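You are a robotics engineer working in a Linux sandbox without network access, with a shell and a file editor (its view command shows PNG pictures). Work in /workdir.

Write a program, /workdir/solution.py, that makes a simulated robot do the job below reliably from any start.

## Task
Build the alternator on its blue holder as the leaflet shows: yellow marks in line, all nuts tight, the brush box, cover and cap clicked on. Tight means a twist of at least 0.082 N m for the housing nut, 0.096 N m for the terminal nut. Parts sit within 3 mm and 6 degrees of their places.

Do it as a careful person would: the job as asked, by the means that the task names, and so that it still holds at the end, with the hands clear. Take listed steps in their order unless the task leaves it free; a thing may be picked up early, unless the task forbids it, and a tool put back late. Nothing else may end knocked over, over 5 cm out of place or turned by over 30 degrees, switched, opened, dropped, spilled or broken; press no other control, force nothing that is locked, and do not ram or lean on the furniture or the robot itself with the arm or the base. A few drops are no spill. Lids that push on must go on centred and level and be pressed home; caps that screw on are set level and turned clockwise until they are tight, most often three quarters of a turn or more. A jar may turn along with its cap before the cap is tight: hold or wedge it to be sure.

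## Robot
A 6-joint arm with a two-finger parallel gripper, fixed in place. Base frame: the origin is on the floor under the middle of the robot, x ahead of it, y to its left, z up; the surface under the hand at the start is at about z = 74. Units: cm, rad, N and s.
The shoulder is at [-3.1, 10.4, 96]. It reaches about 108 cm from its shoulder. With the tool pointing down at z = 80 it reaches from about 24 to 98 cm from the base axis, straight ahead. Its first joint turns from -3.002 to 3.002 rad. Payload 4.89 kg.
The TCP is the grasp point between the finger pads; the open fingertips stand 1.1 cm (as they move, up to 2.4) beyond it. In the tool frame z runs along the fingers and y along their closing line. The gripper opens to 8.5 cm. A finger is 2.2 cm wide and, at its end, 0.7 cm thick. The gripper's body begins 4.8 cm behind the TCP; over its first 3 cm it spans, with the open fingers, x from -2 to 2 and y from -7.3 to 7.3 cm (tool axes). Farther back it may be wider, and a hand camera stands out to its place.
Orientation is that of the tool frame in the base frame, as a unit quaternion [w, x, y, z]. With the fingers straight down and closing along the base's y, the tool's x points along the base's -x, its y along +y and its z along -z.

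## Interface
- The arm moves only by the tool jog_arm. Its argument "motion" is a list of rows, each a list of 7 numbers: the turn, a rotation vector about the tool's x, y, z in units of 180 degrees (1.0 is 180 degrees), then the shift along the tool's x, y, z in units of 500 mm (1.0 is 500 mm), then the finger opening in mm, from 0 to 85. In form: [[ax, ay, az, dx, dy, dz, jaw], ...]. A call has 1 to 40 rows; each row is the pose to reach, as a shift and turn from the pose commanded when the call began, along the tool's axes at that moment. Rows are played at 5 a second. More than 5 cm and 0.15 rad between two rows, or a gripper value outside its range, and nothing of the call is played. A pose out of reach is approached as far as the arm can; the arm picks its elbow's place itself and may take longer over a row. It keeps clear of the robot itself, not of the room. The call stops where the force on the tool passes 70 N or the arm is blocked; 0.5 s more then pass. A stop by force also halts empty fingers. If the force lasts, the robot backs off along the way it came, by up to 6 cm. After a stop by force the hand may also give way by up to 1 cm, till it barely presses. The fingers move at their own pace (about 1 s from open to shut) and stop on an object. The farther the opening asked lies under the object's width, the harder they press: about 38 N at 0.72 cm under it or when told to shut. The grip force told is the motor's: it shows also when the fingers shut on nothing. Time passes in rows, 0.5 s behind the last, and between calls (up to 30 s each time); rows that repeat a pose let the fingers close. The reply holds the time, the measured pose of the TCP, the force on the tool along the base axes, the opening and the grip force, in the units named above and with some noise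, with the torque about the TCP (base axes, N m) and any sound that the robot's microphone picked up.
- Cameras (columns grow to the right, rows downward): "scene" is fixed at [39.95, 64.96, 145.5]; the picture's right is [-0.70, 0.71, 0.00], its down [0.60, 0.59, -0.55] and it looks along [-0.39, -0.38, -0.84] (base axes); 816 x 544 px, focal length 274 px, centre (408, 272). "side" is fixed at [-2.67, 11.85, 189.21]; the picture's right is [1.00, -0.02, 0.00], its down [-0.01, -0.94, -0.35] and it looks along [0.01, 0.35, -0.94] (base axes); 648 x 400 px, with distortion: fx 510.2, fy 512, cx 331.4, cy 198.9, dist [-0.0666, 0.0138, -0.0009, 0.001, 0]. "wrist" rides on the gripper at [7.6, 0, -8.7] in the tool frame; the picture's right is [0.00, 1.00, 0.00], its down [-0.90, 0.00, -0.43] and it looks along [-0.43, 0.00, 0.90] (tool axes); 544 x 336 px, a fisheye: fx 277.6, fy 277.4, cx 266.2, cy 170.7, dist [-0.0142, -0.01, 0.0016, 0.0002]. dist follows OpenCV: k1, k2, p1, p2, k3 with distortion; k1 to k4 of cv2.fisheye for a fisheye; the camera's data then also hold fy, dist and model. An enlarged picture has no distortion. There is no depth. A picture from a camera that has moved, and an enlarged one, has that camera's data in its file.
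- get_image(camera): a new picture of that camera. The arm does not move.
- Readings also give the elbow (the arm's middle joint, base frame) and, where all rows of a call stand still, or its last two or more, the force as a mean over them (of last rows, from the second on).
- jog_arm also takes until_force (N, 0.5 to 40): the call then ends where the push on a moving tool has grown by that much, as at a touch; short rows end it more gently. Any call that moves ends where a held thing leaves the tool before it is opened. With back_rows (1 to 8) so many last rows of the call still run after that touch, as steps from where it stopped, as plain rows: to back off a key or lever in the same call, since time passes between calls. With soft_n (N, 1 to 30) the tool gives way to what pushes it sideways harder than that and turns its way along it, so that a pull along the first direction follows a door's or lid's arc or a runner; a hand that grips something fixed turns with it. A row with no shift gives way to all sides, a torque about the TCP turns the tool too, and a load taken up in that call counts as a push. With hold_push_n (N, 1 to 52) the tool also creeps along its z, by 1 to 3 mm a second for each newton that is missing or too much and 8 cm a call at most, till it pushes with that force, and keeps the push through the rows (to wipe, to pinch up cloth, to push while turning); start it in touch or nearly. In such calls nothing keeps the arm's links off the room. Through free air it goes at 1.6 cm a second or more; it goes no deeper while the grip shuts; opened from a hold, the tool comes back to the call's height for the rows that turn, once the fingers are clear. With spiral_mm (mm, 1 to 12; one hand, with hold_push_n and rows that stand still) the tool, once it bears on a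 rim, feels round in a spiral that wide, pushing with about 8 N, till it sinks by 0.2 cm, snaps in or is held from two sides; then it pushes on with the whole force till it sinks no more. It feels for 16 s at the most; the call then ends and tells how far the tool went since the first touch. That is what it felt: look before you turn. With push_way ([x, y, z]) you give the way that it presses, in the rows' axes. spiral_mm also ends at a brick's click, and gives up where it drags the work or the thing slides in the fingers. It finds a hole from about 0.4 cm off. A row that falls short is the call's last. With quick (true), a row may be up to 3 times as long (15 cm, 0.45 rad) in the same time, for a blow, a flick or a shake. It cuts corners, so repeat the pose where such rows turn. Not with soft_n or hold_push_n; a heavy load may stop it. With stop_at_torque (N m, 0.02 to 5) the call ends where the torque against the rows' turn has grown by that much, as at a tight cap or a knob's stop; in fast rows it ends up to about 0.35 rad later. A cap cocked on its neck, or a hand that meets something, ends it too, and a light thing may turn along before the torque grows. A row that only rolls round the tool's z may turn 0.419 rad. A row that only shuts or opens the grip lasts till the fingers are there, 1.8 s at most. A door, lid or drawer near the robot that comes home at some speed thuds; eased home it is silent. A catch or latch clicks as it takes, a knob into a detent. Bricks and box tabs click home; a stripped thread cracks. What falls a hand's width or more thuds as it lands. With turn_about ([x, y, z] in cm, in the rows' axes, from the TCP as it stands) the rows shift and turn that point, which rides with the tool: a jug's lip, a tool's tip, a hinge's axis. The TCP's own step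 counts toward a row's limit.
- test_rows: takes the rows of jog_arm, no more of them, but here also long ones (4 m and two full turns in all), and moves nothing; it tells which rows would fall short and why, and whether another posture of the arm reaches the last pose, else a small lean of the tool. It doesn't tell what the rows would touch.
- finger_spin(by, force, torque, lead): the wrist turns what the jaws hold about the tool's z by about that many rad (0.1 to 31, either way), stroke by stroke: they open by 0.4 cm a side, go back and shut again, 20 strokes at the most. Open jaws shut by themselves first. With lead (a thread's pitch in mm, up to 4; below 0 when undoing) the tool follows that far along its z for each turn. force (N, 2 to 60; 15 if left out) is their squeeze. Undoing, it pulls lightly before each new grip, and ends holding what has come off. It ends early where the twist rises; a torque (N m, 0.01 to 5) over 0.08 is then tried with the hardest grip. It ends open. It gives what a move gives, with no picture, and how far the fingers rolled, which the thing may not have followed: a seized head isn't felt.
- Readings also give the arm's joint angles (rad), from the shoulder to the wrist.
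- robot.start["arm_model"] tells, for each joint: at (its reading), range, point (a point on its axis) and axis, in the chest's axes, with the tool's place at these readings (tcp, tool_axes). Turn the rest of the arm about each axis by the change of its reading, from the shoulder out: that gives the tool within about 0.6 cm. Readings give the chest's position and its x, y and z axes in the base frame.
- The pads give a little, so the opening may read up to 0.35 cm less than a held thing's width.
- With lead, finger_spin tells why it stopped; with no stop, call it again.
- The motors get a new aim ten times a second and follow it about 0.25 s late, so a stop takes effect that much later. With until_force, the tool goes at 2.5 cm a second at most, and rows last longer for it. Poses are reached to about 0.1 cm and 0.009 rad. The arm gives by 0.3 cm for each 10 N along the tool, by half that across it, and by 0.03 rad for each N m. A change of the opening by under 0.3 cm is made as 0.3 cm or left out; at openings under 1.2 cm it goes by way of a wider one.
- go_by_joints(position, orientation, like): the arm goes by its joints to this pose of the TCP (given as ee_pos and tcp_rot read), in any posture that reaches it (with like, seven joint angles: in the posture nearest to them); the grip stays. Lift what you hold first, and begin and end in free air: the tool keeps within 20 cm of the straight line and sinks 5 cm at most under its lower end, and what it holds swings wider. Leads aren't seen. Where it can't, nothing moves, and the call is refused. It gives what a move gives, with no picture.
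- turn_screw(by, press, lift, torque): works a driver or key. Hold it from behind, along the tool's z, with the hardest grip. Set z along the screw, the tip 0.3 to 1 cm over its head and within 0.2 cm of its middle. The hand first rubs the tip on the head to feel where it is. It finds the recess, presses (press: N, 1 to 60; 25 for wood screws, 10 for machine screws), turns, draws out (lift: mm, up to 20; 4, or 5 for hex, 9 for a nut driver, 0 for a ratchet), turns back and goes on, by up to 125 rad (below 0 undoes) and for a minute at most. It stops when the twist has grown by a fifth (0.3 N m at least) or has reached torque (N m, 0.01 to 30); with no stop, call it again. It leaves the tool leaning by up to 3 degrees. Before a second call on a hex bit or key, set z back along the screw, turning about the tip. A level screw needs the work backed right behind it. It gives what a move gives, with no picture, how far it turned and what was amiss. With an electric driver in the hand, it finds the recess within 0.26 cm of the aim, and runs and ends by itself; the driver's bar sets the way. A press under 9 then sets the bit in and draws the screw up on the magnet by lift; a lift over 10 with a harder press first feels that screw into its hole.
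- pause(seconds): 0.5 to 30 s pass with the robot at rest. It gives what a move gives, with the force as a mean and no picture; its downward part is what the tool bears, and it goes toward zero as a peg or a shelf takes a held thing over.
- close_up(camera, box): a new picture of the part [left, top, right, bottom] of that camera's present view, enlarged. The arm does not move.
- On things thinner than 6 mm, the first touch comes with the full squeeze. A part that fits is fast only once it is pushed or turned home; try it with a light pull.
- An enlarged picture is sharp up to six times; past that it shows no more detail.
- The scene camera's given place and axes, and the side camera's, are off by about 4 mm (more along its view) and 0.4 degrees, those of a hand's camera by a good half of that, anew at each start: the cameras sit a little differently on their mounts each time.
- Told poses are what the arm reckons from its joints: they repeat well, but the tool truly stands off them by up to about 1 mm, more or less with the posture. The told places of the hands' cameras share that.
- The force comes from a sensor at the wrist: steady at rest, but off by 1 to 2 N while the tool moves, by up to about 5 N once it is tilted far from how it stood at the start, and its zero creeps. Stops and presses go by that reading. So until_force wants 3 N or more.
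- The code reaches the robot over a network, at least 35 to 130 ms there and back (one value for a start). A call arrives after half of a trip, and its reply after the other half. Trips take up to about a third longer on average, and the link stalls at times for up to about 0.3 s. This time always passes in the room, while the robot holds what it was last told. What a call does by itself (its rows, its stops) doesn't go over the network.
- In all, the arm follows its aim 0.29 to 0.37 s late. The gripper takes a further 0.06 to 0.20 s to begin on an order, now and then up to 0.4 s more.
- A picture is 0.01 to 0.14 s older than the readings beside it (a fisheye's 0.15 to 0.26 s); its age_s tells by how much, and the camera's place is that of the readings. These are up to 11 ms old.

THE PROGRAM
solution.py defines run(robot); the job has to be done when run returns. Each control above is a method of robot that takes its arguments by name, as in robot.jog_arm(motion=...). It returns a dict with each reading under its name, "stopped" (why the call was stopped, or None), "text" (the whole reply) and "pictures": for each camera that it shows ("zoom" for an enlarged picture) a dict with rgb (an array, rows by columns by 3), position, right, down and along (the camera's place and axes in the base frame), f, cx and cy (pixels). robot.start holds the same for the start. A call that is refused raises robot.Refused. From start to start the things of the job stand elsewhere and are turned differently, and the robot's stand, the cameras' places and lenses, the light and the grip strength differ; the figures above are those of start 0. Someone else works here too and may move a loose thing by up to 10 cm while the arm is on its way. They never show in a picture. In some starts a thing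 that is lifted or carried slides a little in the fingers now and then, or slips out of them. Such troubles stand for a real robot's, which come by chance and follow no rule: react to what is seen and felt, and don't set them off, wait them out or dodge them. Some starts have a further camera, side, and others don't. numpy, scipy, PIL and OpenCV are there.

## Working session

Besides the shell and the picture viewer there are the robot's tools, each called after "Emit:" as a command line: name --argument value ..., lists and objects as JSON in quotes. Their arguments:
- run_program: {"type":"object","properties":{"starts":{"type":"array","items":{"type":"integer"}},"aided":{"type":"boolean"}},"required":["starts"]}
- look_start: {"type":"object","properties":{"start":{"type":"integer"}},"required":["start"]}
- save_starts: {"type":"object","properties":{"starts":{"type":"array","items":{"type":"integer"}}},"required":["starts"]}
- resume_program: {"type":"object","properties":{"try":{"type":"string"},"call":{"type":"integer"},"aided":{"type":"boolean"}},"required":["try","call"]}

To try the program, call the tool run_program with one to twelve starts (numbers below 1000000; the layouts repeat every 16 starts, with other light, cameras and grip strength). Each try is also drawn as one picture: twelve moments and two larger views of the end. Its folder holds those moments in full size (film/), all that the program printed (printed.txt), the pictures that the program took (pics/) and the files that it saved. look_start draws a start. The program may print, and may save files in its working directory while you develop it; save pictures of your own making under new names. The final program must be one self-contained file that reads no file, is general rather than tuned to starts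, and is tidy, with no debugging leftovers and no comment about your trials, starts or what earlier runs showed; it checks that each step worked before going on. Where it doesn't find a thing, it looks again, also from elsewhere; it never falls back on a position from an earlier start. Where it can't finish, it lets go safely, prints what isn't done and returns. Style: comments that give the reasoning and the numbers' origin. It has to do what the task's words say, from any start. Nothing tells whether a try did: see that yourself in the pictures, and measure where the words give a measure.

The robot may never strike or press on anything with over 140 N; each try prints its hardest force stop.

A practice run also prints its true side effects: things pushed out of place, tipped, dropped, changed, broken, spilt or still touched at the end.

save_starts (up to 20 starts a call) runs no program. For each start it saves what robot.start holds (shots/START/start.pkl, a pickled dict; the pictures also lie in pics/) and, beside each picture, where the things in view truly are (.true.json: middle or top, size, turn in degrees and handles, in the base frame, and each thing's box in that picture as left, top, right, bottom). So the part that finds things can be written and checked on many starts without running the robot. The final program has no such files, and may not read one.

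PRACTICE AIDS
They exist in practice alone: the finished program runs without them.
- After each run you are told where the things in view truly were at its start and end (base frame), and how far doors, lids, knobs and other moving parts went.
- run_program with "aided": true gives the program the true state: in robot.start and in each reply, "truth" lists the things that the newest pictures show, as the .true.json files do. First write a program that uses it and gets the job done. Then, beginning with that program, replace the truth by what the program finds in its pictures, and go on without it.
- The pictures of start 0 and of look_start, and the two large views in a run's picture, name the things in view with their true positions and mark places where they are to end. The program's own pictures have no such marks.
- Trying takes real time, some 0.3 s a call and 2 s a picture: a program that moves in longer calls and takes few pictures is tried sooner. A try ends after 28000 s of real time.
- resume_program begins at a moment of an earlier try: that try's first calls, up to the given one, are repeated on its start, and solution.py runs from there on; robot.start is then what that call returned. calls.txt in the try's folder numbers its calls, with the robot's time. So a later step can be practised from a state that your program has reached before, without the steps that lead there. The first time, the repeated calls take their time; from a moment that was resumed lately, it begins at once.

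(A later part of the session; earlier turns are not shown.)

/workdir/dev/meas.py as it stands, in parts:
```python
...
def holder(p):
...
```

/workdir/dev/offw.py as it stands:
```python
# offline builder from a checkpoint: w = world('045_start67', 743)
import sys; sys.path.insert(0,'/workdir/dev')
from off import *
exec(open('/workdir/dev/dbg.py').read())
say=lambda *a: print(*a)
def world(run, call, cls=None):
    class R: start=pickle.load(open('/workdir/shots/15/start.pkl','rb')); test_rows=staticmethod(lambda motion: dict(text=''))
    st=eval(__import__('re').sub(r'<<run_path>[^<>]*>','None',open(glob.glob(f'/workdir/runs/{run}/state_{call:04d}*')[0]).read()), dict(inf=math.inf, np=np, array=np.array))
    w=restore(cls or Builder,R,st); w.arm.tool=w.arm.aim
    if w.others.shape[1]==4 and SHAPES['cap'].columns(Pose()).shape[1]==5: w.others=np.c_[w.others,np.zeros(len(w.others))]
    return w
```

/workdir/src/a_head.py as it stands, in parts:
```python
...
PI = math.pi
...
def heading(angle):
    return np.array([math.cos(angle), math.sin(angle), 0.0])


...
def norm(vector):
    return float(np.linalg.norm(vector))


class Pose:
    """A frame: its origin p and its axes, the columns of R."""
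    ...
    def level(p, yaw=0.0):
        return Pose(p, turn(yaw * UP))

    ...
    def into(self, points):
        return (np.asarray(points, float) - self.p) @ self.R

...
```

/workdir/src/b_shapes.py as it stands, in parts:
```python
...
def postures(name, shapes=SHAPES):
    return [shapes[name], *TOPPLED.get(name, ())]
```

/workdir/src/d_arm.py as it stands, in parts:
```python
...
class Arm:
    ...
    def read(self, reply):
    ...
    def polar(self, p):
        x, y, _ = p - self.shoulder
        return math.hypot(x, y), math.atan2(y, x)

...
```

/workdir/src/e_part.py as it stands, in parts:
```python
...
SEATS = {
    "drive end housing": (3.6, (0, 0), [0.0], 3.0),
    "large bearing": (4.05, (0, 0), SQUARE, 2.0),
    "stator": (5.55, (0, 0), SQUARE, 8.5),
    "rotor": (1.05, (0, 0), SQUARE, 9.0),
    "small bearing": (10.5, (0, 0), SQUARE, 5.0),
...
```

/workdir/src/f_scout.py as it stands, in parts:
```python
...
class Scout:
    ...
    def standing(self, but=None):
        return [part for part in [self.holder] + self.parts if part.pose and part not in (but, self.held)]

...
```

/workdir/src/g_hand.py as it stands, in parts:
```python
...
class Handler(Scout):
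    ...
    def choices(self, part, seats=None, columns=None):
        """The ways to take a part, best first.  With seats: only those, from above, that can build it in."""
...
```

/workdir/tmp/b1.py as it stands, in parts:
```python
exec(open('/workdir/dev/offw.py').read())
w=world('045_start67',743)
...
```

```bash
cd /workdir && ls runs/046_start72 | head -40; cat dev/ed.py; cat dev/b.sh; cat dev/r0.py; sed -n 1,200p dev/dbg.py
```

```text
calls.txt
film
film.png
log.txt
p0114_0.pk
p0114_1.pk
p0157_0.pk
p0157_1.pk
p0172_0.pk
p0172_1.pk
p0187_0.pk
p0187_1.pk
p0259_0.pk
p0259_1.pk
pics
printed.txt
s0028_00.pk
s0028_01.pk
s0028_02.pk
s0028_03.pk
s0028_04.pk
s0028_05.pk
s0028_06.pk
s0028_07.pk
s0028_08.pk
s0028_09.pk
s0028_10.pk
s0028_11.pk
s0028_12.pk
s0028_13.pk
s0028_14.pk
s0028_15.pk
s0197_00.pk
s0197_01.pk
s0201_00.pk
s0201_01.pk
s0226_00.pk
s0226_01.pk
s0226_02.pk
s0226_03.pk
def sub(p, old, new, n=1):
    s=open(p).read(); assert s.count(old)>=1, (p, old); assert n is None or s.count(old)==n, (p, old, s.count(old)); open(p,'w').write(s.replace(old,new))
def cut(p, start, end, new):
    s=open(p).read(); a=s.index(start); b=s.index(end,a) if end else len(s); open(p,'w').write(s[:a]+new+s[b:])
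A,B,V,W,D,E,F,G,H=['/workdir/src/'+n+'.py' for n in 'a_head b_shapes c_vision c_wmap d_arm e_part f_scout g_hand h_job'.split()]
#!/bin/bash
# dev/b.sh tail.py [state file]
cd /workdir; S=tmp/state.py; if [ -n "$2" ]; then (echo -n "STATE = "; cat $2; echo) > $S; else echo "STATE = None" > $S; fi
dev/mk.sh src/[a-y]_*.py dev/dbg.py $S $1; python3 -m py_compile solution.py 2>&1 | cut -c1-200

import pickle, base64, zlib, time
np.set_printoptions(suppress=True, precision=3, linewidth=160)
CALLS = [0]
T = [0.0]
def say(*a):
    print(f"[{CALLS[0]} {T[0]:.0f}s]", *[round(x, 3) if isinstance(x, float) else x for x in a], file=open("log.txt", "a"))
def note(tag, part, pose, view, score, a=None, b=None, quiet=False):
    extra = ""
    if a is not None:
        extra = f"d={b.p - a.p} r={rotvec(b.R @ a.R.T)}"
    if not quiet: say(tag, part.name, pose.p, round(pose.yaw, 3), f"tilt {pose.tilt:.3f} sup {score:.2f}", extra)
    im = view.rgb.copy()
    pts, _, _ = visible_edges(part.shape, pose, view)
    for u in view.project(pts):
        cv2.circle(im, (int(round(u[0] * 8)), int(round(u[1] * 8))), 8, (0, 255, 0), -1, cv2.LINE_AA, 3)
    name = f"v{CALLS[0]:04d}_{tag}_{part.name.replace(' ', '')}"
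    cv2.imwrite(name + ".jpg", im[::-1, ::-1, ::-1])
    dump(name, view, pose=(pose.p, pose.R), part=part.name)
def dump(name, view, **kw):
    pickle.dump(dict(jpg=cv2.imencode(".png", view.rgb)[1], f=view.f, centre=view.centre, told=(view.told.p, view.told.R), camera=(view.camera.p, view.camera.R),
                     tool=view.tool and (view.tool.p, view.tool.R), opening=view.opening, **kw), open(name + ".pk", "wb"))
def snap(w, tag, point, radius):
    v = w.eye.look(point, radius); cv2.imwrite(f"v{CALLS[0]:04d}_{tag}.jpg", v.rgb[::-1, ::-1, ::-1]); dump(f"v{CALLS[0]:04d}_{tag}", v); return v
class Spy:
    def __init__(self, robot):
        self._r, self.start, self.Refused = robot, robot.start, robot.Refused
    def __getattr__(self, name):
        f = getattr(self._r, name)
        def call(**kw):
            r = f(**kw); CALLS[0] += 1; T[0] = r.get("time", T[0]); self.last = r
            with open("trace.pk", "ab") as h: pickle.dump((CALLS[0], name, kw, {k: v for k, v in r.items() if k not in ("pictures", "truth")}), h)
            for line in r["text"].split("\n"):
                if "sound" in line.lower() or "hear" in line.lower(): say("SOUND", line)
            return r
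        return call
def flat(o):
    if isinstance(o, Pose): return ("Pose", o.p.tolist(), o.R.tolist())
    if isinstance(o, np.ndarray): return ("arr", o.tolist(), o.shape)
    if isinstance(o, dict): return {k: flat(v) for k, v in o.items()}
    if isinstance(o, (list, tuple)): return [flat(v) for v in o]
    if isinstance(o, np.floating): return float(o)
    return o
def unflat(o):
    if isinstance(o, tuple) and o and o[0] == "Pose": return Pose(o[1], o[2])
    if isinstance(o, tuple) and o and o[0] == "arr": return np.array(o[1]).reshape(o[2])
    if isinstance(o, dict): return {k: unflat(v) for k, v in o.items()}
    if isinstance(o, list): return [unflat(v) for v in o]
    return o
def checkpoint(w, tag):
    w.arm.rest()
    skip = ("robot", "rng", "dropped", "arm", "eye", "parts", "holder", "held", "shape", "grip")
    own = lambda o: flat({k: v for k, v in vars(o).items() if k not in skip})
    state = dict(w=own(w), arm=own(w.arm), eye=own(w.eye), parts=[own(p) for p in w.parts], calls=CALLS[0], holder=own(w.holder),
                 held=w.parts.index(w.held) if w.held else None, grip=GRIPS[w.held.name].index(w.grip) if w.held else None)
    open(f"state_{CALLS[0]:04d}_{tag.replace(' ', '')}.txt", "w").write(repr(state))
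def restore(cls, robot, state):
    state = unflat(state)
    w = cls.__new__(cls); w.__dict__.update(state["w"]); w.robot = robot
    w.arm = Arm.__new__(Arm); w.arm.__dict__.update(state["arm"]); w.arm.robot = robot
    w.eye = Eye.__new__(Eye); w.eye.__dict__.update(state["eye"]); w.eye.robot = robot; w.eye.arm = w.arm
    def make(d):
        p = Part(d["name"]); p.__dict__.update(d); return p
    w.parts = [make(d) for d in state["parts"]]
    w.holder = w.parts.pop(state["holder"]) if isinstance(state["holder"], int) else make(state["holder"])
    w.held = None if state["held"] is None else w.parts[state["held"]]
    w.grip = w.held and GRIPS[w.held.name][state["grip"]]
    CALLS[0] = state["calls"]; w.arm.snapped = False; w.arm.read(robot.start)
    return w
def st(w, tag, seat=None):
    a = w.arm
    say(tag, "depth %.3f" % w.depth(seat) if seat and w.held else "", "tips %.3f" % (a.tool.p[2] - tip_reach(a.opening) - w.bench), "F", a.force, "T", a.torque, "w", a.opening, a.stopped[:30], a.heard)
def B(w, name): return next(p for p in w.parts if p.name == name and p.built)
def true_of(robot, name):
    t = robot.get_image(camera="wrist").get("truth")
    t = t["things"] if isinstance(t, dict) else t
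    return [(x["centre"], x.get("turn")) for x in t or [] if name in x["name"]]
```

```bash
cd /workdir && ls runs/046_start72/state* runs/047_start83/state* && grep -n "def postures" -A22 src/b_shapes.py && grep -n "^TOPPLED\|^SLANTED" -A12 src/b_shapes.py | head -50 && grep -n "def holder_shape" -A28 src/b_shapes.py
```

```text
runs/046_start72/state_0045_survey.txt
runs/046_start72/state_0091_driveendhousing.txt
runs/046_start72/state_0134_largebearing.txt
runs/047_start83/state_0044_survey.txt
runs/047_start83/state_0136_driveendhousing.txt
runs/047_start83/state_0179_largebearing.txt
runs/047_start83/state_0227_stator.txt
runs/047_start83/state_0265_rotor.txt
runs/047_start83/state_0306_smallbearing.txt
runs/047_start83/state_0361_sleeve.txt
runs/047_start83/state_0406_slipringhousing.txt
runs/047_start83/state_0661_regulator.txt
runs/047_start83/state_0705_rectifier.txt
runs/047_start83/state_0757_brushbox.txt
runs/047_start83/state_0827_cover.txt
runs/047_start83/state_0851_bush.txt
runs/047_start83/state_0946_terminalnut.txt
runs/047_start83/state_0993_cap.txt
361:def postures(name, shapes=SHAPES):
362-    return [shapes[name], *TOPPLED.get(name, ())]
363-
364-
345:TOPPLED = {
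346-    "rotor": [Toppled(rotor_shape(sides=True), tilt) for tilt in (1.07, PI / 2, 2.07)],
347-    "housing nut": [Toppled(nut_shape(1.19, 1.11, sides=True), PI / 2)],
348-    "sleeve": [fallen_sleeve(PI / 2), fallen_sleeve(PI)],
349-    "regulator": [fallen_regulator(PI / 2), fallen_regulator(PI)],
350-    "brush box": [fallen_brush_box(PI / 2), fallen_brush_box(PI / 2, -1), fallen_brush_box(PI)],
351-    "bush": [Toppled(SHAPES["bush"], 1.35), Toppled(SHAPES["bush"], PI)],
352-    "terminal nut": [Toppled(nut_shape(1.41, 0.9, sides=True), PI / 2)],
353-    "cap": [Toppled(SHAPES["cap"], PI / 2), Toppled(SHAPES["cap"], PI)],
354-}
355-
356-# On a slant a bearing's face is foreshortened, and its side tells more.
357:SLANTED = {**SHAPES, "large bearing": bearing_shape(*LARGE_BEARING, sides=True),
358-           "small bearing": bearing_shape(*SMALL_BEARING, sides=True)}
359-
360-
361-def postures(name, shapes=SHAPES):
362-    return [shapes[name], *TOPPLED.get(name, ())]
363-
364-
140:def holder_shape():
141-    s = Shape(0.35)
142-    s.ring(4.165, 3.52).ring(2.8, 3.52).ring(4.165, 0.59).ring(2.8, 0.59).solid(4.165, 0, 3.52, bore=2.8)
143-    s.lines([(9.48, 5.49), (-9.48, 5.49), (-9.48, -5.49), (9.48, -5.49)], 0.57)
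144-    for x, r, tip in ((7.2, 0.47, 0.236), (-6.8, 0.307, 0.153)):
145-        at = (x, 0)
146-        s.ring(0.79, 3.93, at).wall(0.79, 0.8, 3.7, at).solid(0.79, 0, 3.93, at)
147-        s.ring(tip, 6.19, at).wall(r, 4.1, 5.5, at).solid(r, 0, 5.9, at).column(r, 6.2, at)
148-    for x in np.linspace(-8.7, 8.7, 16):
149-        for y in np.linspace(-4.7, 4.7, 9):
150-            if abs(x) > 8 or abs(y) > 4:
151-                s.column(0.9, 1.0 if abs(x) > 7 and abs(y) > 3 else 0.6, (x, y))    # bolts in the corners
152-    return s
153-
154-
155-def block_shape():
156-    s = Shape(0.3, PI / 2).lines([(4.22, 4.22), (-4.22, 4.22), (-4.22, -4.22), (4.22, -4.22)], 4.5)
157-    for at in itertools.product(np.linspace(-3.7, 3.7, 10), repeat=2):
158-        s.column(0.6, 4.6, at)
159-    return s
160-
161-
162-def drive_end_shape():
163-    s = Shape(0.3)
164-    s.ring(5.41, 3.39).ring(5.175, 3.39).solid(5.41, 0.3, 3.39, bore=4.7)
165-    s.ring(2.25, 1.67).ring(1.91, 1.67).ring(0.97, 0.31).solid(2.25, 0, 1.67, bore=1.85)
166-    for x, hole, end in ((7.2, 0.496, 1.12), (-6.8, 0.33, 0.96)):
167-        s.ring(hole, 1.59, (x, 0)).ring(end, 1.59, (x, 0), 0 if x > 0 else PI, 2.2)
168-        s.column(end, 1.6, (x, 0)).column(1.7, 1.6, (0.8 * x, 0))
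```

View /workdir/runs/048_start138/film.png

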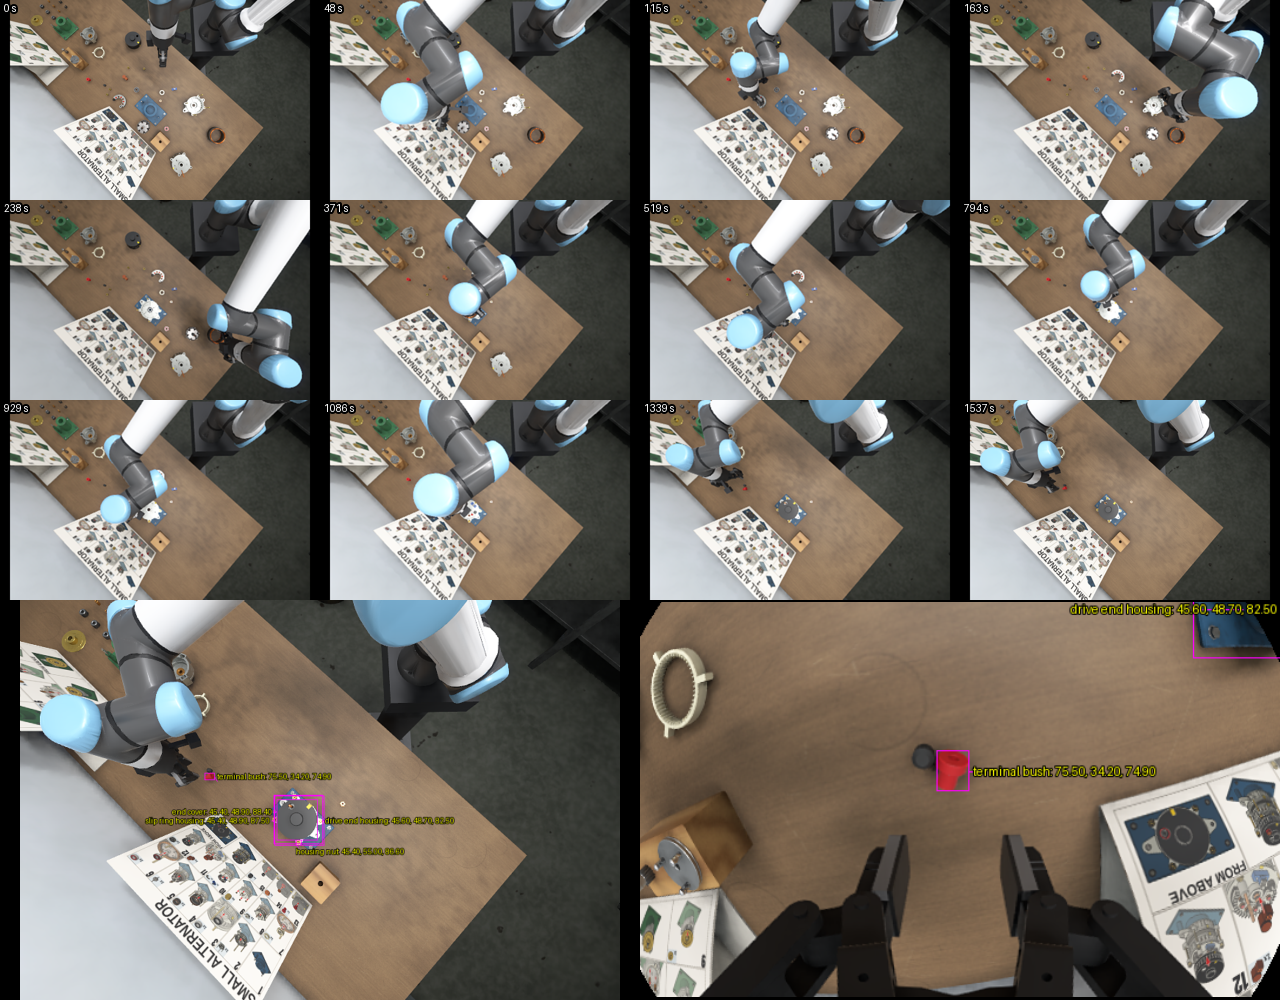

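```bash
cd /workdir && cat > tmp/mc1.py <<'EOF'
import sys; sys.path.insert(0,'/workdir/dev')
exec(open('/workdir/dev/offw.py').read())
import random, collections, time
rng=random.Random(int(sys.argv[1]))
order=list(SEATS)
states=[f for f in glob.glob('/workdir/runs/04[67]_*/state_*') ]
def nxt(f):
    tag=f.split('_')[-1][:-4]
    names=[n.replace(' ','') for n in order]
    return order[0] if tag=='survey' else order[names.index(tag)+1] if tag in names and tag!='cap' else None
states=[f for f in states if nxt(f) in ("small bearing","sleeve","housing nut","regulator","brush box","bush","terminal nut","cap","large bearing","rectifier")]
tally=collections.Counter(); t0=time.time()
while time.time()-t0<float(sys.argv[2]):
    f=rng.choice(states); name=nxt(f)
    w=world(f.split('/')[-2], int(f.split('/')[-1].split('_')[1]))
    part=w.part(name); part.shape=rng.choice(postures(name)); part.lost=True
    kind=rng.choice(["loose","loose","holder","other"])
    if kind=="loose":
        c=[p for p in w.standing(part) if not p.built]
        if not c: continue
        o=rng.choice(c); target=o.pose.p; kind+=":"+("small" if o.shape.size<3 else "big")
    elif kind=="holder": target=w.holder.pose.p
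    else:
        oo=w.others[np.linalg.norm(w.others[:,:2]-w.holder.pose.p[:2],axis=1)<25]
        if not len(oo): continue
        target=oo[rng.randrange(len(oo))][:3]
    a=rng.uniform(0,2*PI); yaw=rng.uniform(0,2*PI); cols=w.columns(but=part)
    for d in np.arange(0,20,0.1):
        part.pose=Pose.level([*(target[:2]+d*heading(a)[:2]),w.bench],yaw)
        own=part.columns(); r=own[:,2:3]*(0 if part.shape.tilt else 1)
        if (cdist(own[:,:2],cols[:,:2])-r-cols[:,2]).min()>0: break
    else: continue
    if not 30<w.arm.polar(part.pose.p)[0]<95: continue
    res="direct" if w.choices(part) else None
    if not res:
        for other in sorted((o for o in w.standing(part) if not o.built), key=lambda o:norm(o.pose.p-part.pose.p))[:3]:
            columns=np.vstack([w.others]+[p.columns() for p in w.standing(part) if p is not other])
            if w.choices(part,columns=columns):
                res="neighbour" if w.choices(other) else "mutual"
                if res=="neighbour": break
    res=res or "none"
    tally[kind,res]+=1
    if res in("none","mutual"): print(res,kind,name,round(part.shape.tilt,1),f.split('/')[-2],w.holder.pose.into(part.pose.p).round(1), o.name if 'loose' in kind else '')
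for k in sorted(tally): print(k,tally[k])
EOF
(python3 tmp/mc1.py 1 150 > tmp/mc1_a.txt 2>&1 &) ; python3 tmp/mc1.py 2 150 2>&1 | cut -c1-200 | tail -60; tail -16 tmp/mc1_a.txt | cut -c1-200
```

```text
none holder terminal nut 0.0 046_start74 [9.  6.3 0. ] 
none other terminal nut 0.0 047_start82 [ 1.9 14.1 -0. ] 
none other cap 0.0 046_start76 [-23.   21.7  -0. ] 
none other cap 0.0 047_start87 [-12.5   8.9   0. ] 
none holder cap 3.1 047_start84 [5.7 2.6 0. ] 
none other small bearing 0.0 047_start80 [-24.6  28.6  -0. ] 
none holder large bearing 0.0 046_start76 [2.6 7.3 0. ] 
none other cap 1.6 047_start82 [-20.9   4.3   0. ] 
none other terminal nut 1.6 046_start76 [ 1.7 15.2  0. ] 
none other small bearing 0.0 046_start73 [-3.2 14.4 -0. ] 
none holder housing nut 0.0 046_start73 [ 0.4 -6.3  0. ] 
none holder terminal nut 1.6 046_start79 [ 2.6 -6.2 -0. ] 
none other sleeve 1.6 047_start82 [ 3.6 14.1 -0. ] 
none holder regulator 0.0 046_start79 [-10.5  -4.2   0. ] 
none other cap 3.1 046_start77 [-1.2 15.1  0. ] 
none other cap 0.0 046_start74 [ 7.3 15.   0. ] 
none holder cap 1.6 047_start86 [-0.8 -6.7 -0. ] 
none other regulator 0.0 047_start81 [-21.1   4.5  -0.1] 
none other regulator 3.1 046_start76 [19.9 14.9  0. ] 
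none holder brush box 1.6 046_start79 [11.  3. -0.] 
mutual loose:small bush 1.4 046_start75 [17.5  1.5 -0. ] cap
none holder terminal nut 0.0 047_start84 [-3.1 -6.4  0. ] 
none other terminal nut 0.0 046_start79 [10.7 15.1 -0. ] 
none holder housing nut 0.0 047_start84 [7.1 6.1 0. ] 
none other cap 1.6 047_start81 [-4.4 14.2 -0.1] 
none other terminal nut 0.0 046_start75 [-19.    3.7  -0. ] 
none other cap 1.6 046_start75 [-21.   13.8  -0. ] 
none holder cap 1.6 047_start83 [0.6 6.6 0. ] 
none holder terminal nut 1.6 047_start80 [ 1.7 -6.4  0. ] 
none other small bearing 0.0 047_start80 [22.6 24.7  0. ] 
none other sleeve 1.6 047_start85 [ 9.3 14.1 -0. ] 
none holder brush box 3.1 046_start77 [6.5 6.8 0. ] 
none holder regulator 1.6 046_start76 [-9.8  5.7 -0. ] 
none other regulator 0.0 046_start79 [-23.3  10.1   0. ] 
none holder housing nut 0.0 046_start73 [-1.2 -6.1  0. ] 
none other small bearing 0.0 047_start86 [-23.3  11.3  -0. ] 
none other sleeve 1.6 047_start86 [-7.  14.6  0. ] 
none other bush 1.4 047_start86 [-23.    6.9  -0. ] 
none holder regulator 3.1 047_start86 [-4.4 -7.3 -0. ] 
none holder small bearing 0.0 047_start81 [ 3.4  7.  -0. ] 
none holder brush box 3.1 046_start75 [-1.5 -6.7  0. ] 
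none holder terminal nut 1.6 047_start82 [-3.6 -6.3  0. ] 
none other small bearing 0.0 047_start86 [-15.3   3.7  -0. ] 
none holder regulator 3.1 047_start80 [-1.5 -6.5  0. ] 
none other bush 0.0 047_start81 [-19.9  15.3  -0.1] 
none holder cap 1.6 047_start82 [ 5.3 -6.7 -0. ] 
none other sleeve 1.6 047_start82 [16.3 17.3 -0. ] 
none holder terminal nut 0.0 047_start81 [-9.6  6.1 -0. ] 
none holder cap 1.6 046_start75 [-9.5  6.5 -0. ] 
none other cap 0.0 047_start87 [-7.6 15.   0. ] 
('holder', 'direct') 36
('holder', 'none') 38
('loose:big', 'direct') 18
('loose:big', 'neighbour') 18
('loose:small', 'direct') 140
('loose:small', 'mutual') 1
('loose:small', 'neighbour') 6
('loose:small', 'none') 1
('other', 'direct') 14
('other', 'none') 36
none holder housing nut 0.0 047_start82 [ 4.2  6.2 -0. ] 
none other housing nut 1.6 047_start80 [17.7 15.7  0. ] 
none holder rectifier 0.0 046_start75 [-4.3  9.9 -0. ] 
none other housing nut 1.6 047_start80 [21.9 18.4  0. ] 
none holder cap 1.6 047_start80 [ 5.  -6.7  0. ] 
none other housing nut 1.6 047_start81 [-15.4  14.7  -0.1] 
none other cap 0.0 046_start76 [-15.1  14.6  -0. ] 
('holder', 'direct') 40
('holder', 'none') 36
('loose:big', 'direct') 7
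('loose:big', 'neighbour') 15
('loose:small', 'direct') 111
('loose:small', 'neighbour') 6
('loose:small', 'none') 1
('other', 'direct') 17
('other', 'none') 35
```

```bash
cd /workdir && cat runs/04[4-7]_*/log.txt | grep -E "look2_" | awk '{print $3,$4,$5,$NF}' | sed 's/\[.*\] //; s/ \[[0-9.-]*//' | sort | awk '{k=$1" "$2; a[k]=a[k]" "$NF} END{for(k in a) print k, a[k]}' | sort | cut -c1-220; grep -c "cannot get at" runs/04[0-8]_*/printed.txt | grep -v ":0"
```

```text
look2_0.0 brush  0.94 0.95
look2_0.0 bush  0.73 0.79 0.83 0.91 0.92 0.92 0.92 0.92 0.93 0.93 0.94 0.94 0.94 0.94 0.95 0.95 0.96 0.96 0.96 0.97 0.97 0.97 0.97 0.97 0.98
look2_0.0 cap  0.67 0.79 0.83 0.88 0.93 0.96
look2_0.0 housing  0.69 0.73 0.76 0.76 0.81 0.81 0.83 0.83 0.85 0.85 0.85 0.87 0.87 0.89 0.91 0.91 0.92 0.92 0.93 0.93 0.93 0.93 0.94 0.95 0.95
look2_0.0 regulator  0.63 0.63 0.73 0.80 0.88 0.92 0.92 0.93 0.94
look2_0.0 rotor  0.58 0.62 0.63 0.65 0.65 0.66 0.67 0.70
look2_0.0 sleeve  0.92 0.94 0.97 0.98 0.99
look2_0.0 terminal  0.70 0.73 0.87 0.88 0.90 0.90 0.94 0.95 0.95
look2_1.4 bush  0.04 0.48 0.58 0.59 0.61 0.67 0.69 0.76 0.82 0.86
look2_1.6 brush  0.24 0.61 0.68 0.69 0.72 0.73 0.74
look2_1.6 cap  0.54 0.58 0.62 0.68 0.69 0.72 0.72 0.73 0.74 0.79 0.83 0.88
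look2_1.6 housing  0.00 0.04 0.14 0.17 0.19 0.20 0.22 0.22 0.22 0.23 0.27 0.28 0.29 0.30 0.31 0.33 0.36 0.36 0.69 0.79 0.85 0.85 0.87 0.88 0.89 0.92 0.94 0.94
look2_1.6 regulator  0.51 0.53 0.56 0.86 0.89 0.90 0.93 0.94 0.95 0.95 0.95 0.97 0.99 0.99 0.99 0.99 0.99 1.00
look2_1.6 sleeve  0.29 0.32 0.36 0.36 0.41 0.61
look2_1.6 terminal  0.70 0.73 0.74 0.80
look2_3.1 bush  0.75 0.85
look2_3.1 cap  0.76 0.91 0.93 0.95
look2_3.1 regulator  0.61 0.73 0.78 0.78 0.90 0.95
runs/041_start124/printed.txt:1
runs/046_start72/printed.txt:2
runs/046_start74/printed.txt:4
runs/046_start75/printed.txt:8
runs/047_start81/printed.txt:8
runs/047_start82/printed.txt:2
runs/047_start85/printed.txt:3
runs/048_start132/printed.txt:4
runs/048_start138/printed.txt:6
```

```bash
cd /workdir && for r in 046_start72 046_start74 046_start75 047_start81 047_start82 047_start85; do echo == $r; grep -E "cannot get at|Stopped" runs/$r/printed.txt | sort | uniq -c; grep -E "FAILED" -B14 runs/$r/log.txt | grep -E "FAILED|perchclose0|look2|search" | tail -8 | cut -c1-170; done; grep -E "DROP|TRUE" runs/046_start72/log.txt runs/046_start74/log.txt runs/046_start75/log.txt runs/047_start81/log.txt runs/047_start82/log.txt runs/047_start85/log.txt | cut -c6-150 | awk 'NR%2==1{a=$0} NR%2==0{print a, $4,$5,$6,$7,$8}' | cut -c1-190
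```

```text
== 046_start72
      1 Stopped, as the stator was not found.
      2 Trying again: the fingers cannot get at what seems to be the stator.
[163 305s] perchclose0 stator [ 60.957 -12.424  80.213] 0.021 tilt 0.271 sup 0.58 
[178 335s] perchclose0 stator [ 60.965 -12.438  80.236] 0.024 tilt 0.274 sup 0.70 
[193 369s] perchclose0 stator [ 61.475 -12.535  80.075] 0.011 tilt 0.000 sup 0.37 
[197 376s] search stator 0.0 None
[201 382s] search stator 0.0 None
[226 410s] search stator 0.0 None
[252 438s] search stator 0.0 None
[259 456s] FAILED stator the stator was not found
== 046_start74
      4 Trying again: the fingers cannot get at what seems to be the regulator.
[630 1072s] perchclose0 regulator [42.852 46.382 86.314] 2.36 tilt 0.000 sup 0.84 
[645 1127s] perchclose0 regulator [41.804 45.081 84.811] -2.353 tilt 0.000 sup 0.51 
[648 1135s] search regulator 0.0 None
[651 1140s] search regulator 0.0 None
[672 1162s] search regulator 0.0 None
[694 1186s] search regulator 0.0 None
[706 1242s] perchclose0 regulator [50.021 42.585 74.006] -2.076 tilt 0.000 sup 0.28 
[706 1242s] FAILED regulator the regulator was not found
== 046_start75
      5 Trying again: the fingers cannot get at what seems to be the cap.
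      3 Trying again: the fingers cannot get at what seems to be the housing nut.
[1255 2255s] perchclose0 cap [ 60.719 -10.621  89.133] 0.0 tilt 0.000 sup 0.56 
[1270 2310s] perchclose0 cap [ 58.322 -16.005  74.694] -1.708 tilt 0.000 sup 0.31 
[1274 2318s] search cap 0.0 None
[1278 2324s] search cap 0.0 None
[1302 2348s] search cap 0.0 None
[1325 2372s] search cap 0.0 None
[1338 2430s] perchclose0 cap [ 60.664 -10.622  88.333] 0.0 tilt 0.000 sup 0.46 
[1338 2430s] FAILED cap the cap was not found
== 047_start81
      7 Trying again: the fingers cannot get at what seems to be the brush box.
      1 Trying again: the fingers cannot get at what seems to be the regulator.
[1046 2070s] perchclose0 brush box [47.042 44.144 83.363] -2.739 tilt 0.000 sup 0.53 
[1061 2128s] perchclose0 brush box [46.88  44.575 81.1  ] -2.736 tilt 0.000 sup 0.37 
[1064 2137s] search brush box 0.0 None
[1067 2143s] search brush box 0.0 None
[1090 2170s] search brush box 0.0 None
[1109 2193s] search brush box 0.0 None
[1121 2250s] perchclose0 brush box [46.517 45.044 85.684] -2.708 tilt 0.000 sup 0.54 
[1121 2250s] FAILED brush box the brush box would not go in
== 047_start82
      2 Trying again: the fingers cannot get at what seems to be the cover.
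[700 1248s] FAILED rectifier the rectifier was not found
[776 1395s] perchclose0 cover [ 61.709 -12.621  86.331] -1.512 tilt 0.000 sup 0.96 
[791 1447s] perchclose0 cover [ 61.704 -12.63   86.335] -1.512 tilt 0.000 sup 0.95 
[804 1499s] search cover 0.0 None
[812 1509s] search cover 0.0 None
[838 1535s] search cover 0.0 None
[864 1562s] search cover 0.0 None
[870 1578s] FAILED cover the cover was not found
== 047_start85
      1 Stopped, as the sleeve would not go in.
      3 Trying again: the fingers cannot get at what seems to be the sleeve.
[468 898s] perchclose0 sleeve [67.065 57.327 74.121] -2.39 tilt 0.000 sup 0.58 
[476 906s] look2_1.6 sleeve [67.64  56.639 74.079] -2.391 tilt 0.000 sup 0.32 
[492 955s] perchclose0 sleeve [68.3   56.159 74.314] -2.392 tilt 0.259 sup 0.46 
[495 963s] search sleeve 0.0 None
[501 972s] search sleeve 1.571 (array([71.327, 54.155, 74.132]), -0.793188987387557)
[509 983s] look2_1.6 sleeve [69.681 54.504 74.114] -2.386 tilt 0.000 sup 0.41 
[525 1032s] perchclose0 sleeve [69.009 55.181 74.261] -2.387 tilt 0.259 sup 0.53 
[525 1032s] FAILED sleeve the sleeve would not go in
046_start72/log.txt:[102 185s] DROP large bearing row 17 of 17 at [-0.029  0.053  7.012] [([0.0, 0.1, 4.6], 0)] 
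046_start72/log.txt:[145 266s] DROP stator row 21 of 21 at [-0.049  0.051 15.028] [([0.0, -0.1, 8.4], 16)] 
046_start74/log.txt:[240 375s] DROP rotor row 0 of 15 at [-26.737  -7.065   5.462] [([-26.7, -7.0, 6.9], 0)] 
046_start74/log.txt:[335 524s] DROP slip ring housing row 28 of 30 at [-0.023 -0.061 18.734] [([-0.0, 0.1, 13.5], 0)] 
046_start74/log.txt:[378 619s] DROP housing nut row 42 of 42 at [ 4.332  4.358 16.046] [([28.6, 9.2, 0.5], 0), ([27.5,
046_start74/log.txt:[447 724s] DROP housing nut row 1 of 45 at [28.623  9.133  3.572] [([28.6, 9.2, 0.5], 0), ([27.5,
046_start74/log.txt:[506 814s] DROP regulator row 11 of 13 at [ 0.019 -3.682 16.957] [([0.1, -3.5, 13.1], 0)] 
046_start74/log.txt:[776 1350s] DROP cover row 24 of 26 at [-0.033 -0.073 19.561] [([0.0, -0.0, 14.6], 0)] 
046_start74/log.txt:[936 1604s] DROP terminal nut row 0 of 12 at [ -2.06  -15.79    2.457] []    
046_start74/log.txt:[1004 1737s] DROP cap row 16 of 16 at [ 3.343 -1.372 21.479] []    
046_start75/log.txt:[103 165s] DROP large bearing row 10 of 12 at [0.048 0.013 8.947] [([-0.0, -0.1, 4.5], 0)] 
046_start75/log.txt:[191 302s] DROP rotor row 1 of 14 at [-22.887   4.253   9.698] [([-23.0, 4.2, 6.8], 0)] 
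046_start75/log.txt:[293 477s] DROP slip ring housing row 11 of 43 at [-27.459   8.867  17.473] [([-27.5, 8.7, 4.9], 0)] 
046_start75/log.txt:[351 600s] DROP housing nut row 22 of 24 at [ 4.411  4.479 16.014] [([3.7, -18.6, 0.5], 0), ([9.1,
046_start75/log.txt:[562 992s] DROP regulator row 0 of 12 at [12.341 -8.325  3.496] [([11.0, -11.3, 0.6], 90)] 
046_start75/log.txt:[677 1148s] DROP rectifier row 17 of 19 at [ 0.055  0.146 21.213] [([1.7, 1.4, 13.7], 11)] 
046_start75/log.txt:[749 1293s] DROP brush box row 20 of 22 at [-0.023  0.103 18.86 ] [([-0.0, -0.7, 14.2], 0)] 
046_start75/log.txt:[792 1394s] DROP cover row 3 of 24 at [31.391 15.415  4.06 ] [([33.1, 13.9, 2.1], 0)] 
046_start75/log.txt:[998 1759s] DROP cap row 6 of 11 at [10.741  1.004 17.112] [([4.6, -17.0, 0.8], 90)] 
047_start81/log.txt:[96 185s] DROP drive end housing row 13 of 13 at [0.014 0.008 7.6  ] [([0.2, -0.1, 8.4], 0)] 
047_start81/log.txt:[134 285s] DROP large bearing row 17 of 19 at [-0.011 -0.004  9.313] [([-0.0, -0.1, 5.2], 13)] 
047_start81/log.txt:[228 451s] DROP stator row 11 of 15 at [-2.915  0.607 19.902] [([-5.1, 5.4, 6.7], 49)] 
047_start81/log.txt:[300 607s] DROP rotor row 1 of 24 at [ 35.822 -28.006   5.705] [([35.6, -28.1, 7.0], 0)] 
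047_start81/log.txt:[425 802s] DROP housing nut row 1 of 17 at [  0.765 -22.244   3.571] [([21.8, -6.5, 0.5], 0), ([47.9,
047_start81/log.txt:[477 886s] DROP housing nut row 29 of 48 at [ 5.537 -3.377 20.54 ] [([12.4, 2.2, 0.5], 0), ([47.9,
047_start81/log.txt:[571 1031s] DROP regulator row 0 of 11 at [-17.115  -3.413   3.344] [([-18.2, 0.1, 0.9], 180)] 
047_start81/log.txt:[757 1306s] DROP rectifier row 0 of 33 at [17.102  6.033  3.431] [([16.1, 5.9, 0.9], 0)] 
047_start81/log.txt:[801 1391s] DROP brush box row 25 of 27 at [-0.089  0.095 18.795] [([-0.9, -2.4, 13.0], 90)] 
047_start81/log.txt:[1135 2278s] DROP cover row 8 of 21 at [18.644  2.493  5.647] [([20.5, 5.9, 2.3], 0)] 
047_start81/log.txt:[1199 2383s] DROP bush row 1 of 14 at [ 26.55  -10.181   3.547] [([24.8, -12.3, 0.9], 77)] 
047_start81/log.txt:[1319 2603s] DROP cap row 0 of 16 at [ 33.489 -14.727   3.533] []    
047_start82/log.txt:[76 142s] DROP drive end housing row 12 of 14 at [-0.02   0.028  9.96 ] [([0.2, 0.0, 8.4], 0)] 
047_start82/log.txt:[149 287s] DROP stator row 19 of 22 at [ 0.016  0.047 20.017] [([-0.1, -0.1, 8.2], 11)] 
047_start82/log.txt:[203 392s] DROP rotor row 1 of 20 at [-20.896 -26.618   5.468] [([-21.0, -26.7, 6.9], 0)] 
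047_start82/log.txt:[330 607s] DROP slip ring housing row 1 of 21 at [-42.247   3.229   5.037] [([-42.4, 3.1, 5.0], 0)] 
047_start82/log.txt:[376 678s] DROP housing nut row 7 of 16 at [ 5.809 -5.602 19.877] [([29.6, -3.4, 0.4], 0), ([5.6,
047_start82/log.txt:[528 929s] DROP housing nut row 0 of 49 at [21.97   1.656  3.578] [([29.6, -3.4, 0.4], 0), ([4.2,
047_start82/log.txt:[606 1062s] DROP rectifier row 43 of 43 at [ 0.075  0.068 21.215] [([0.4, 1.3, 15.5], 53)] 
047_start82/log.txt:[884 1630s] DROP bush row 1 of 18 at [34.781 -0.149  3.411] [([34.7, -0.1, 1.1], 0)] 
047_start85/log.txt:[131 223s] DROP large bearing row 4 of 11 at [ 3.273 -7.538 16.164] [([3.1, -7.6, 0.4], 0)] 
047_start85/log.txt:[212 352s] DROP stator row 17 of 17 at [-0.028 -0.062 15.049] [([0.1, -0.0, 8.3], 17)] 
047_start85/log.txt:[262 457s] DROP rotor row 4 of 22 at [-39.417  -9.567  13.809] [([-39.7, -9.7, 6.8], 0)] 
047_start85/log.txt:[329 571s] DROP sleeve row 4 of 10 at [-6.762  8.125 16.137] [([-4.8, 4.6, 1.2], 0)] 
```

```bash
cd /workdir && sed -n '/DROP sleeve/,$p' runs/047_start85/log.txt | cut -c1-190 | head -70; cat runs/047_start85/printed.txt | tail -14
```

```text
[329 571s] DROP sleeve row 4 of 10 at [-6.762  8.125 16.137]
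[332 573s] TRUE [([-4.8, 4.6, 1.2], 0)]
[341 588s] perch0 sleeve [45.465 62.58  74.922] -0.003 tilt 0.044 sup 0.86 
[347 627s] levels 0.65 0.04 0.0 [(0.66, np.float64(0.73), 0.0), (0.59, np.float64(0.84), 0.0), (0.59, np.float64(0.64), 0.0), (0.28, np.float64(-0.0), 1.57), (0.28, np.float64(-0.0), 1.57), 
[347 627s] perchclose0 sleeve [45.496 62.603 74.851] 0.0 tilt 0.000 sup 0.66 
[356 644s] perch0 sleeve [45.536 62.558 74.912] -0.0 tilt 0.073 sup 0.67 
[362 657s] levels 0.65 0.03 0.0 [(0.65, np.float64(0.85), 0.0), (0.65, np.float64(0.92), 0.0), (0.62, np.float64(0.78), 0.0), (0.29, np.float64(0.01), 1.57), (0.29, np.float64(0.01), 1.57), 
[362 657s] perchclose0 sleeve [45.497 62.609 74.967] 0.0 tilt 0.000 sup 0.65 
[371 674s] perch0 sleeve [47.708 60.571 74.627] 0.88 tilt 0.023 sup 0.58 
[377 709s] levels 0.48 0.04 1.571 [(0.27, np.float64(2.31), 0.0), (0.26, np.float64(2.57), 0.0), (0.25, np.float64(2.03), 0.0), (0.48, np.float64(1.14), 1.57), (0.53, np.float64(1.37), 1.57)
[377 709s] perchclose0 sleeve [48.019 60.282 75.488] -2.299 tilt 0.000 sup 0.53 
[380 714s] search sleeve 0.0 None
[387 722s] search sleeve 1.571 (array([51.698, 57.391, 74.118]), 0.04481765251891884)
[391 730s] look sleeve [50.217 57.518 74.119] -2.763 tilt 0.000 sup 0.61 
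[394 733s] look2_1.6 sleeve [50.165 57.616 74.171] 0.394 tilt 0.000 sup 0.36 
[403 747s] perch0 sleeve [50.603 55.167 76.642] -0.002 tilt 1.368 sup 0.53 
[409 782s] levels 0.5 1.4 0.0 [(0.27, np.float64(2.17), 0.0), (0.25, np.float64(2.41), 0.0), (0.23, np.float64(1.9), 0.0), (0.34, np.float64(0.94), 1.57), (0.32, np.float64(1.14), 1.57), (0.
[409 782s] perchclose0 sleeve [50.636 55.198 76.653] 0.02 tilt 1.405 sup 0.45 
[412 790s] search sleeve 1.571 (array([71.826, 53.32 , 74.132]), 2.1258101896584436)
[416 799s] look sleeve [71.917 54.746 74.115] -0.881 tilt 0.000 sup 0.70 
[420 802s] look2_1.6 sleeve [72.037 54.837 74.122] 2.255 tilt 0.000 sup 0.61 
[424 806s] look sleeve [71.818 54.643 74.125] -0.938 tilt 0.000 sup 0.40 
[428 809s] look2_1.6 sleeve [72.283 54.911 74.112] 2.195 tilt 0.000 sup 0.36 
[438 824s] perch0 sleeve [66.007 58.383 74.061] 0.751 tilt 0.030 sup 0.71 
[444 858s] levels 0.61 0.01 1.571 [(0.12, np.float64(1.45), 0.0), (0.12, np.float64(1.67), 0.0), (0.12, np.float64(1.18), 0.0), (0.49, np.float64(-0.02), 1.57), (0.48, np.float64(0.47), 1.57
[444 858s] perchclose0 sleeve [66.032 58.374 74.357] 0.752 tilt 0.011 sup 0.56 
[448 863s] look sleeve [67.357 56.867 74.116] -2.417 tilt 0.000 sup 0.28 
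[452 866s] look2_1.6 sleeve [67.347 56.955 74.09 ] -2.393 tilt 0.000 sup 0.29 
[462 881s] perch0 sleeve [67.936 56.508 74.62 ] -2.39 tilt 0.261 sup 0.69 
[468 898s] levels 0.52 0.26 1.571 [(0.14, np.float64(1.44), 0.0), (0.15, np.float64(1.69), 0.0), (0.15, np.float64(1.19), 0.0), (0.58, np.float64(0.0), 1.57), (0.56, np.float64(0.45), 1.57),
[468 898s] perchclose0 sleeve [67.065 57.327 74.121] -2.39 tilt 0.000 sup 0.58 
[472 903s] look sleeve [67.641 56.562 74.118] 0.728 tilt 0.000 sup 0.28 
[476 906s] look2_1.6 sleeve [67.64  56.639 74.079] -2.391 tilt 0.000 sup 0.32 
[486 921s] perch0 sleeve [68.276 56.207 73.905] -2.389 tilt 0.261 sup 0.56 
[492 955s] levels 0.51 0.26 1.571 [(0.16, np.float64(1.36), 0.0), (0.15, np.float64(1.6), 0.0), (0.16, np.float64(1.1), 0.0), (0.42, np.float64(-0.0), 1.57), (0.32, np.float64(0.39), 1.57), 
[492 955s] perchclose0 sleeve [68.3   56.159 74.314] -2.392 tilt 0.259 sup 0.46 
[495 963s] search sleeve 0.0 None
[501 972s] search sleeve 1.571 (array([71.327, 54.155, 74.132]), -0.793188987387557)
[505 980s] look sleeve [72.857 55.275 74.117] 2.193 tilt 0.000 sup 0.42 
[509 983s] look2_1.6 sleeve [69.681 54.504 74.114] -2.386 tilt 0.000 sup 0.41 
[519 997s] perch0 sleeve [68.971 55.217 74.025] -2.385 tilt 0.261 sup 0.58 
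[525 1032s] levels 0.58 0.26 1.571 [(0.18, np.float64(1.28), 0.0), (0.17, np.float64(1.55), 0.0), (0.19, np.float64(1.04), 0.0), (0.46, np.float64(0.01), 1.57), (0.46, np.float64(0.01), 1.57
[525 1032s] perchclose0 sleeve [69.009 55.181 74.261] -2.387 tilt 0.259 sup 0.53 
[525 1032s] FAILED sleeve the sleeve would not go in
Done: stator.
Trying again: dropped on purpose.
Done: rotor.
Done: small bearing.
Trying again: dropped on purpose.
Trying again: the fingers cannot get at what seems to be the sleeve.
Trying again: the fingers cannot get at what seems to be the sleeve.
Trying again: the sleeve is not where it was.
Trying again: the sleeve is not where it was.
Trying again: the sleeve is not where it was.
Trying again: the sleeve is not where it was.
Trying again: the sleeve is not where it was.
Trying again: the fingers cannot get at what seems to be the sleeve.
Stopped, as the sleeve would not go in.
```

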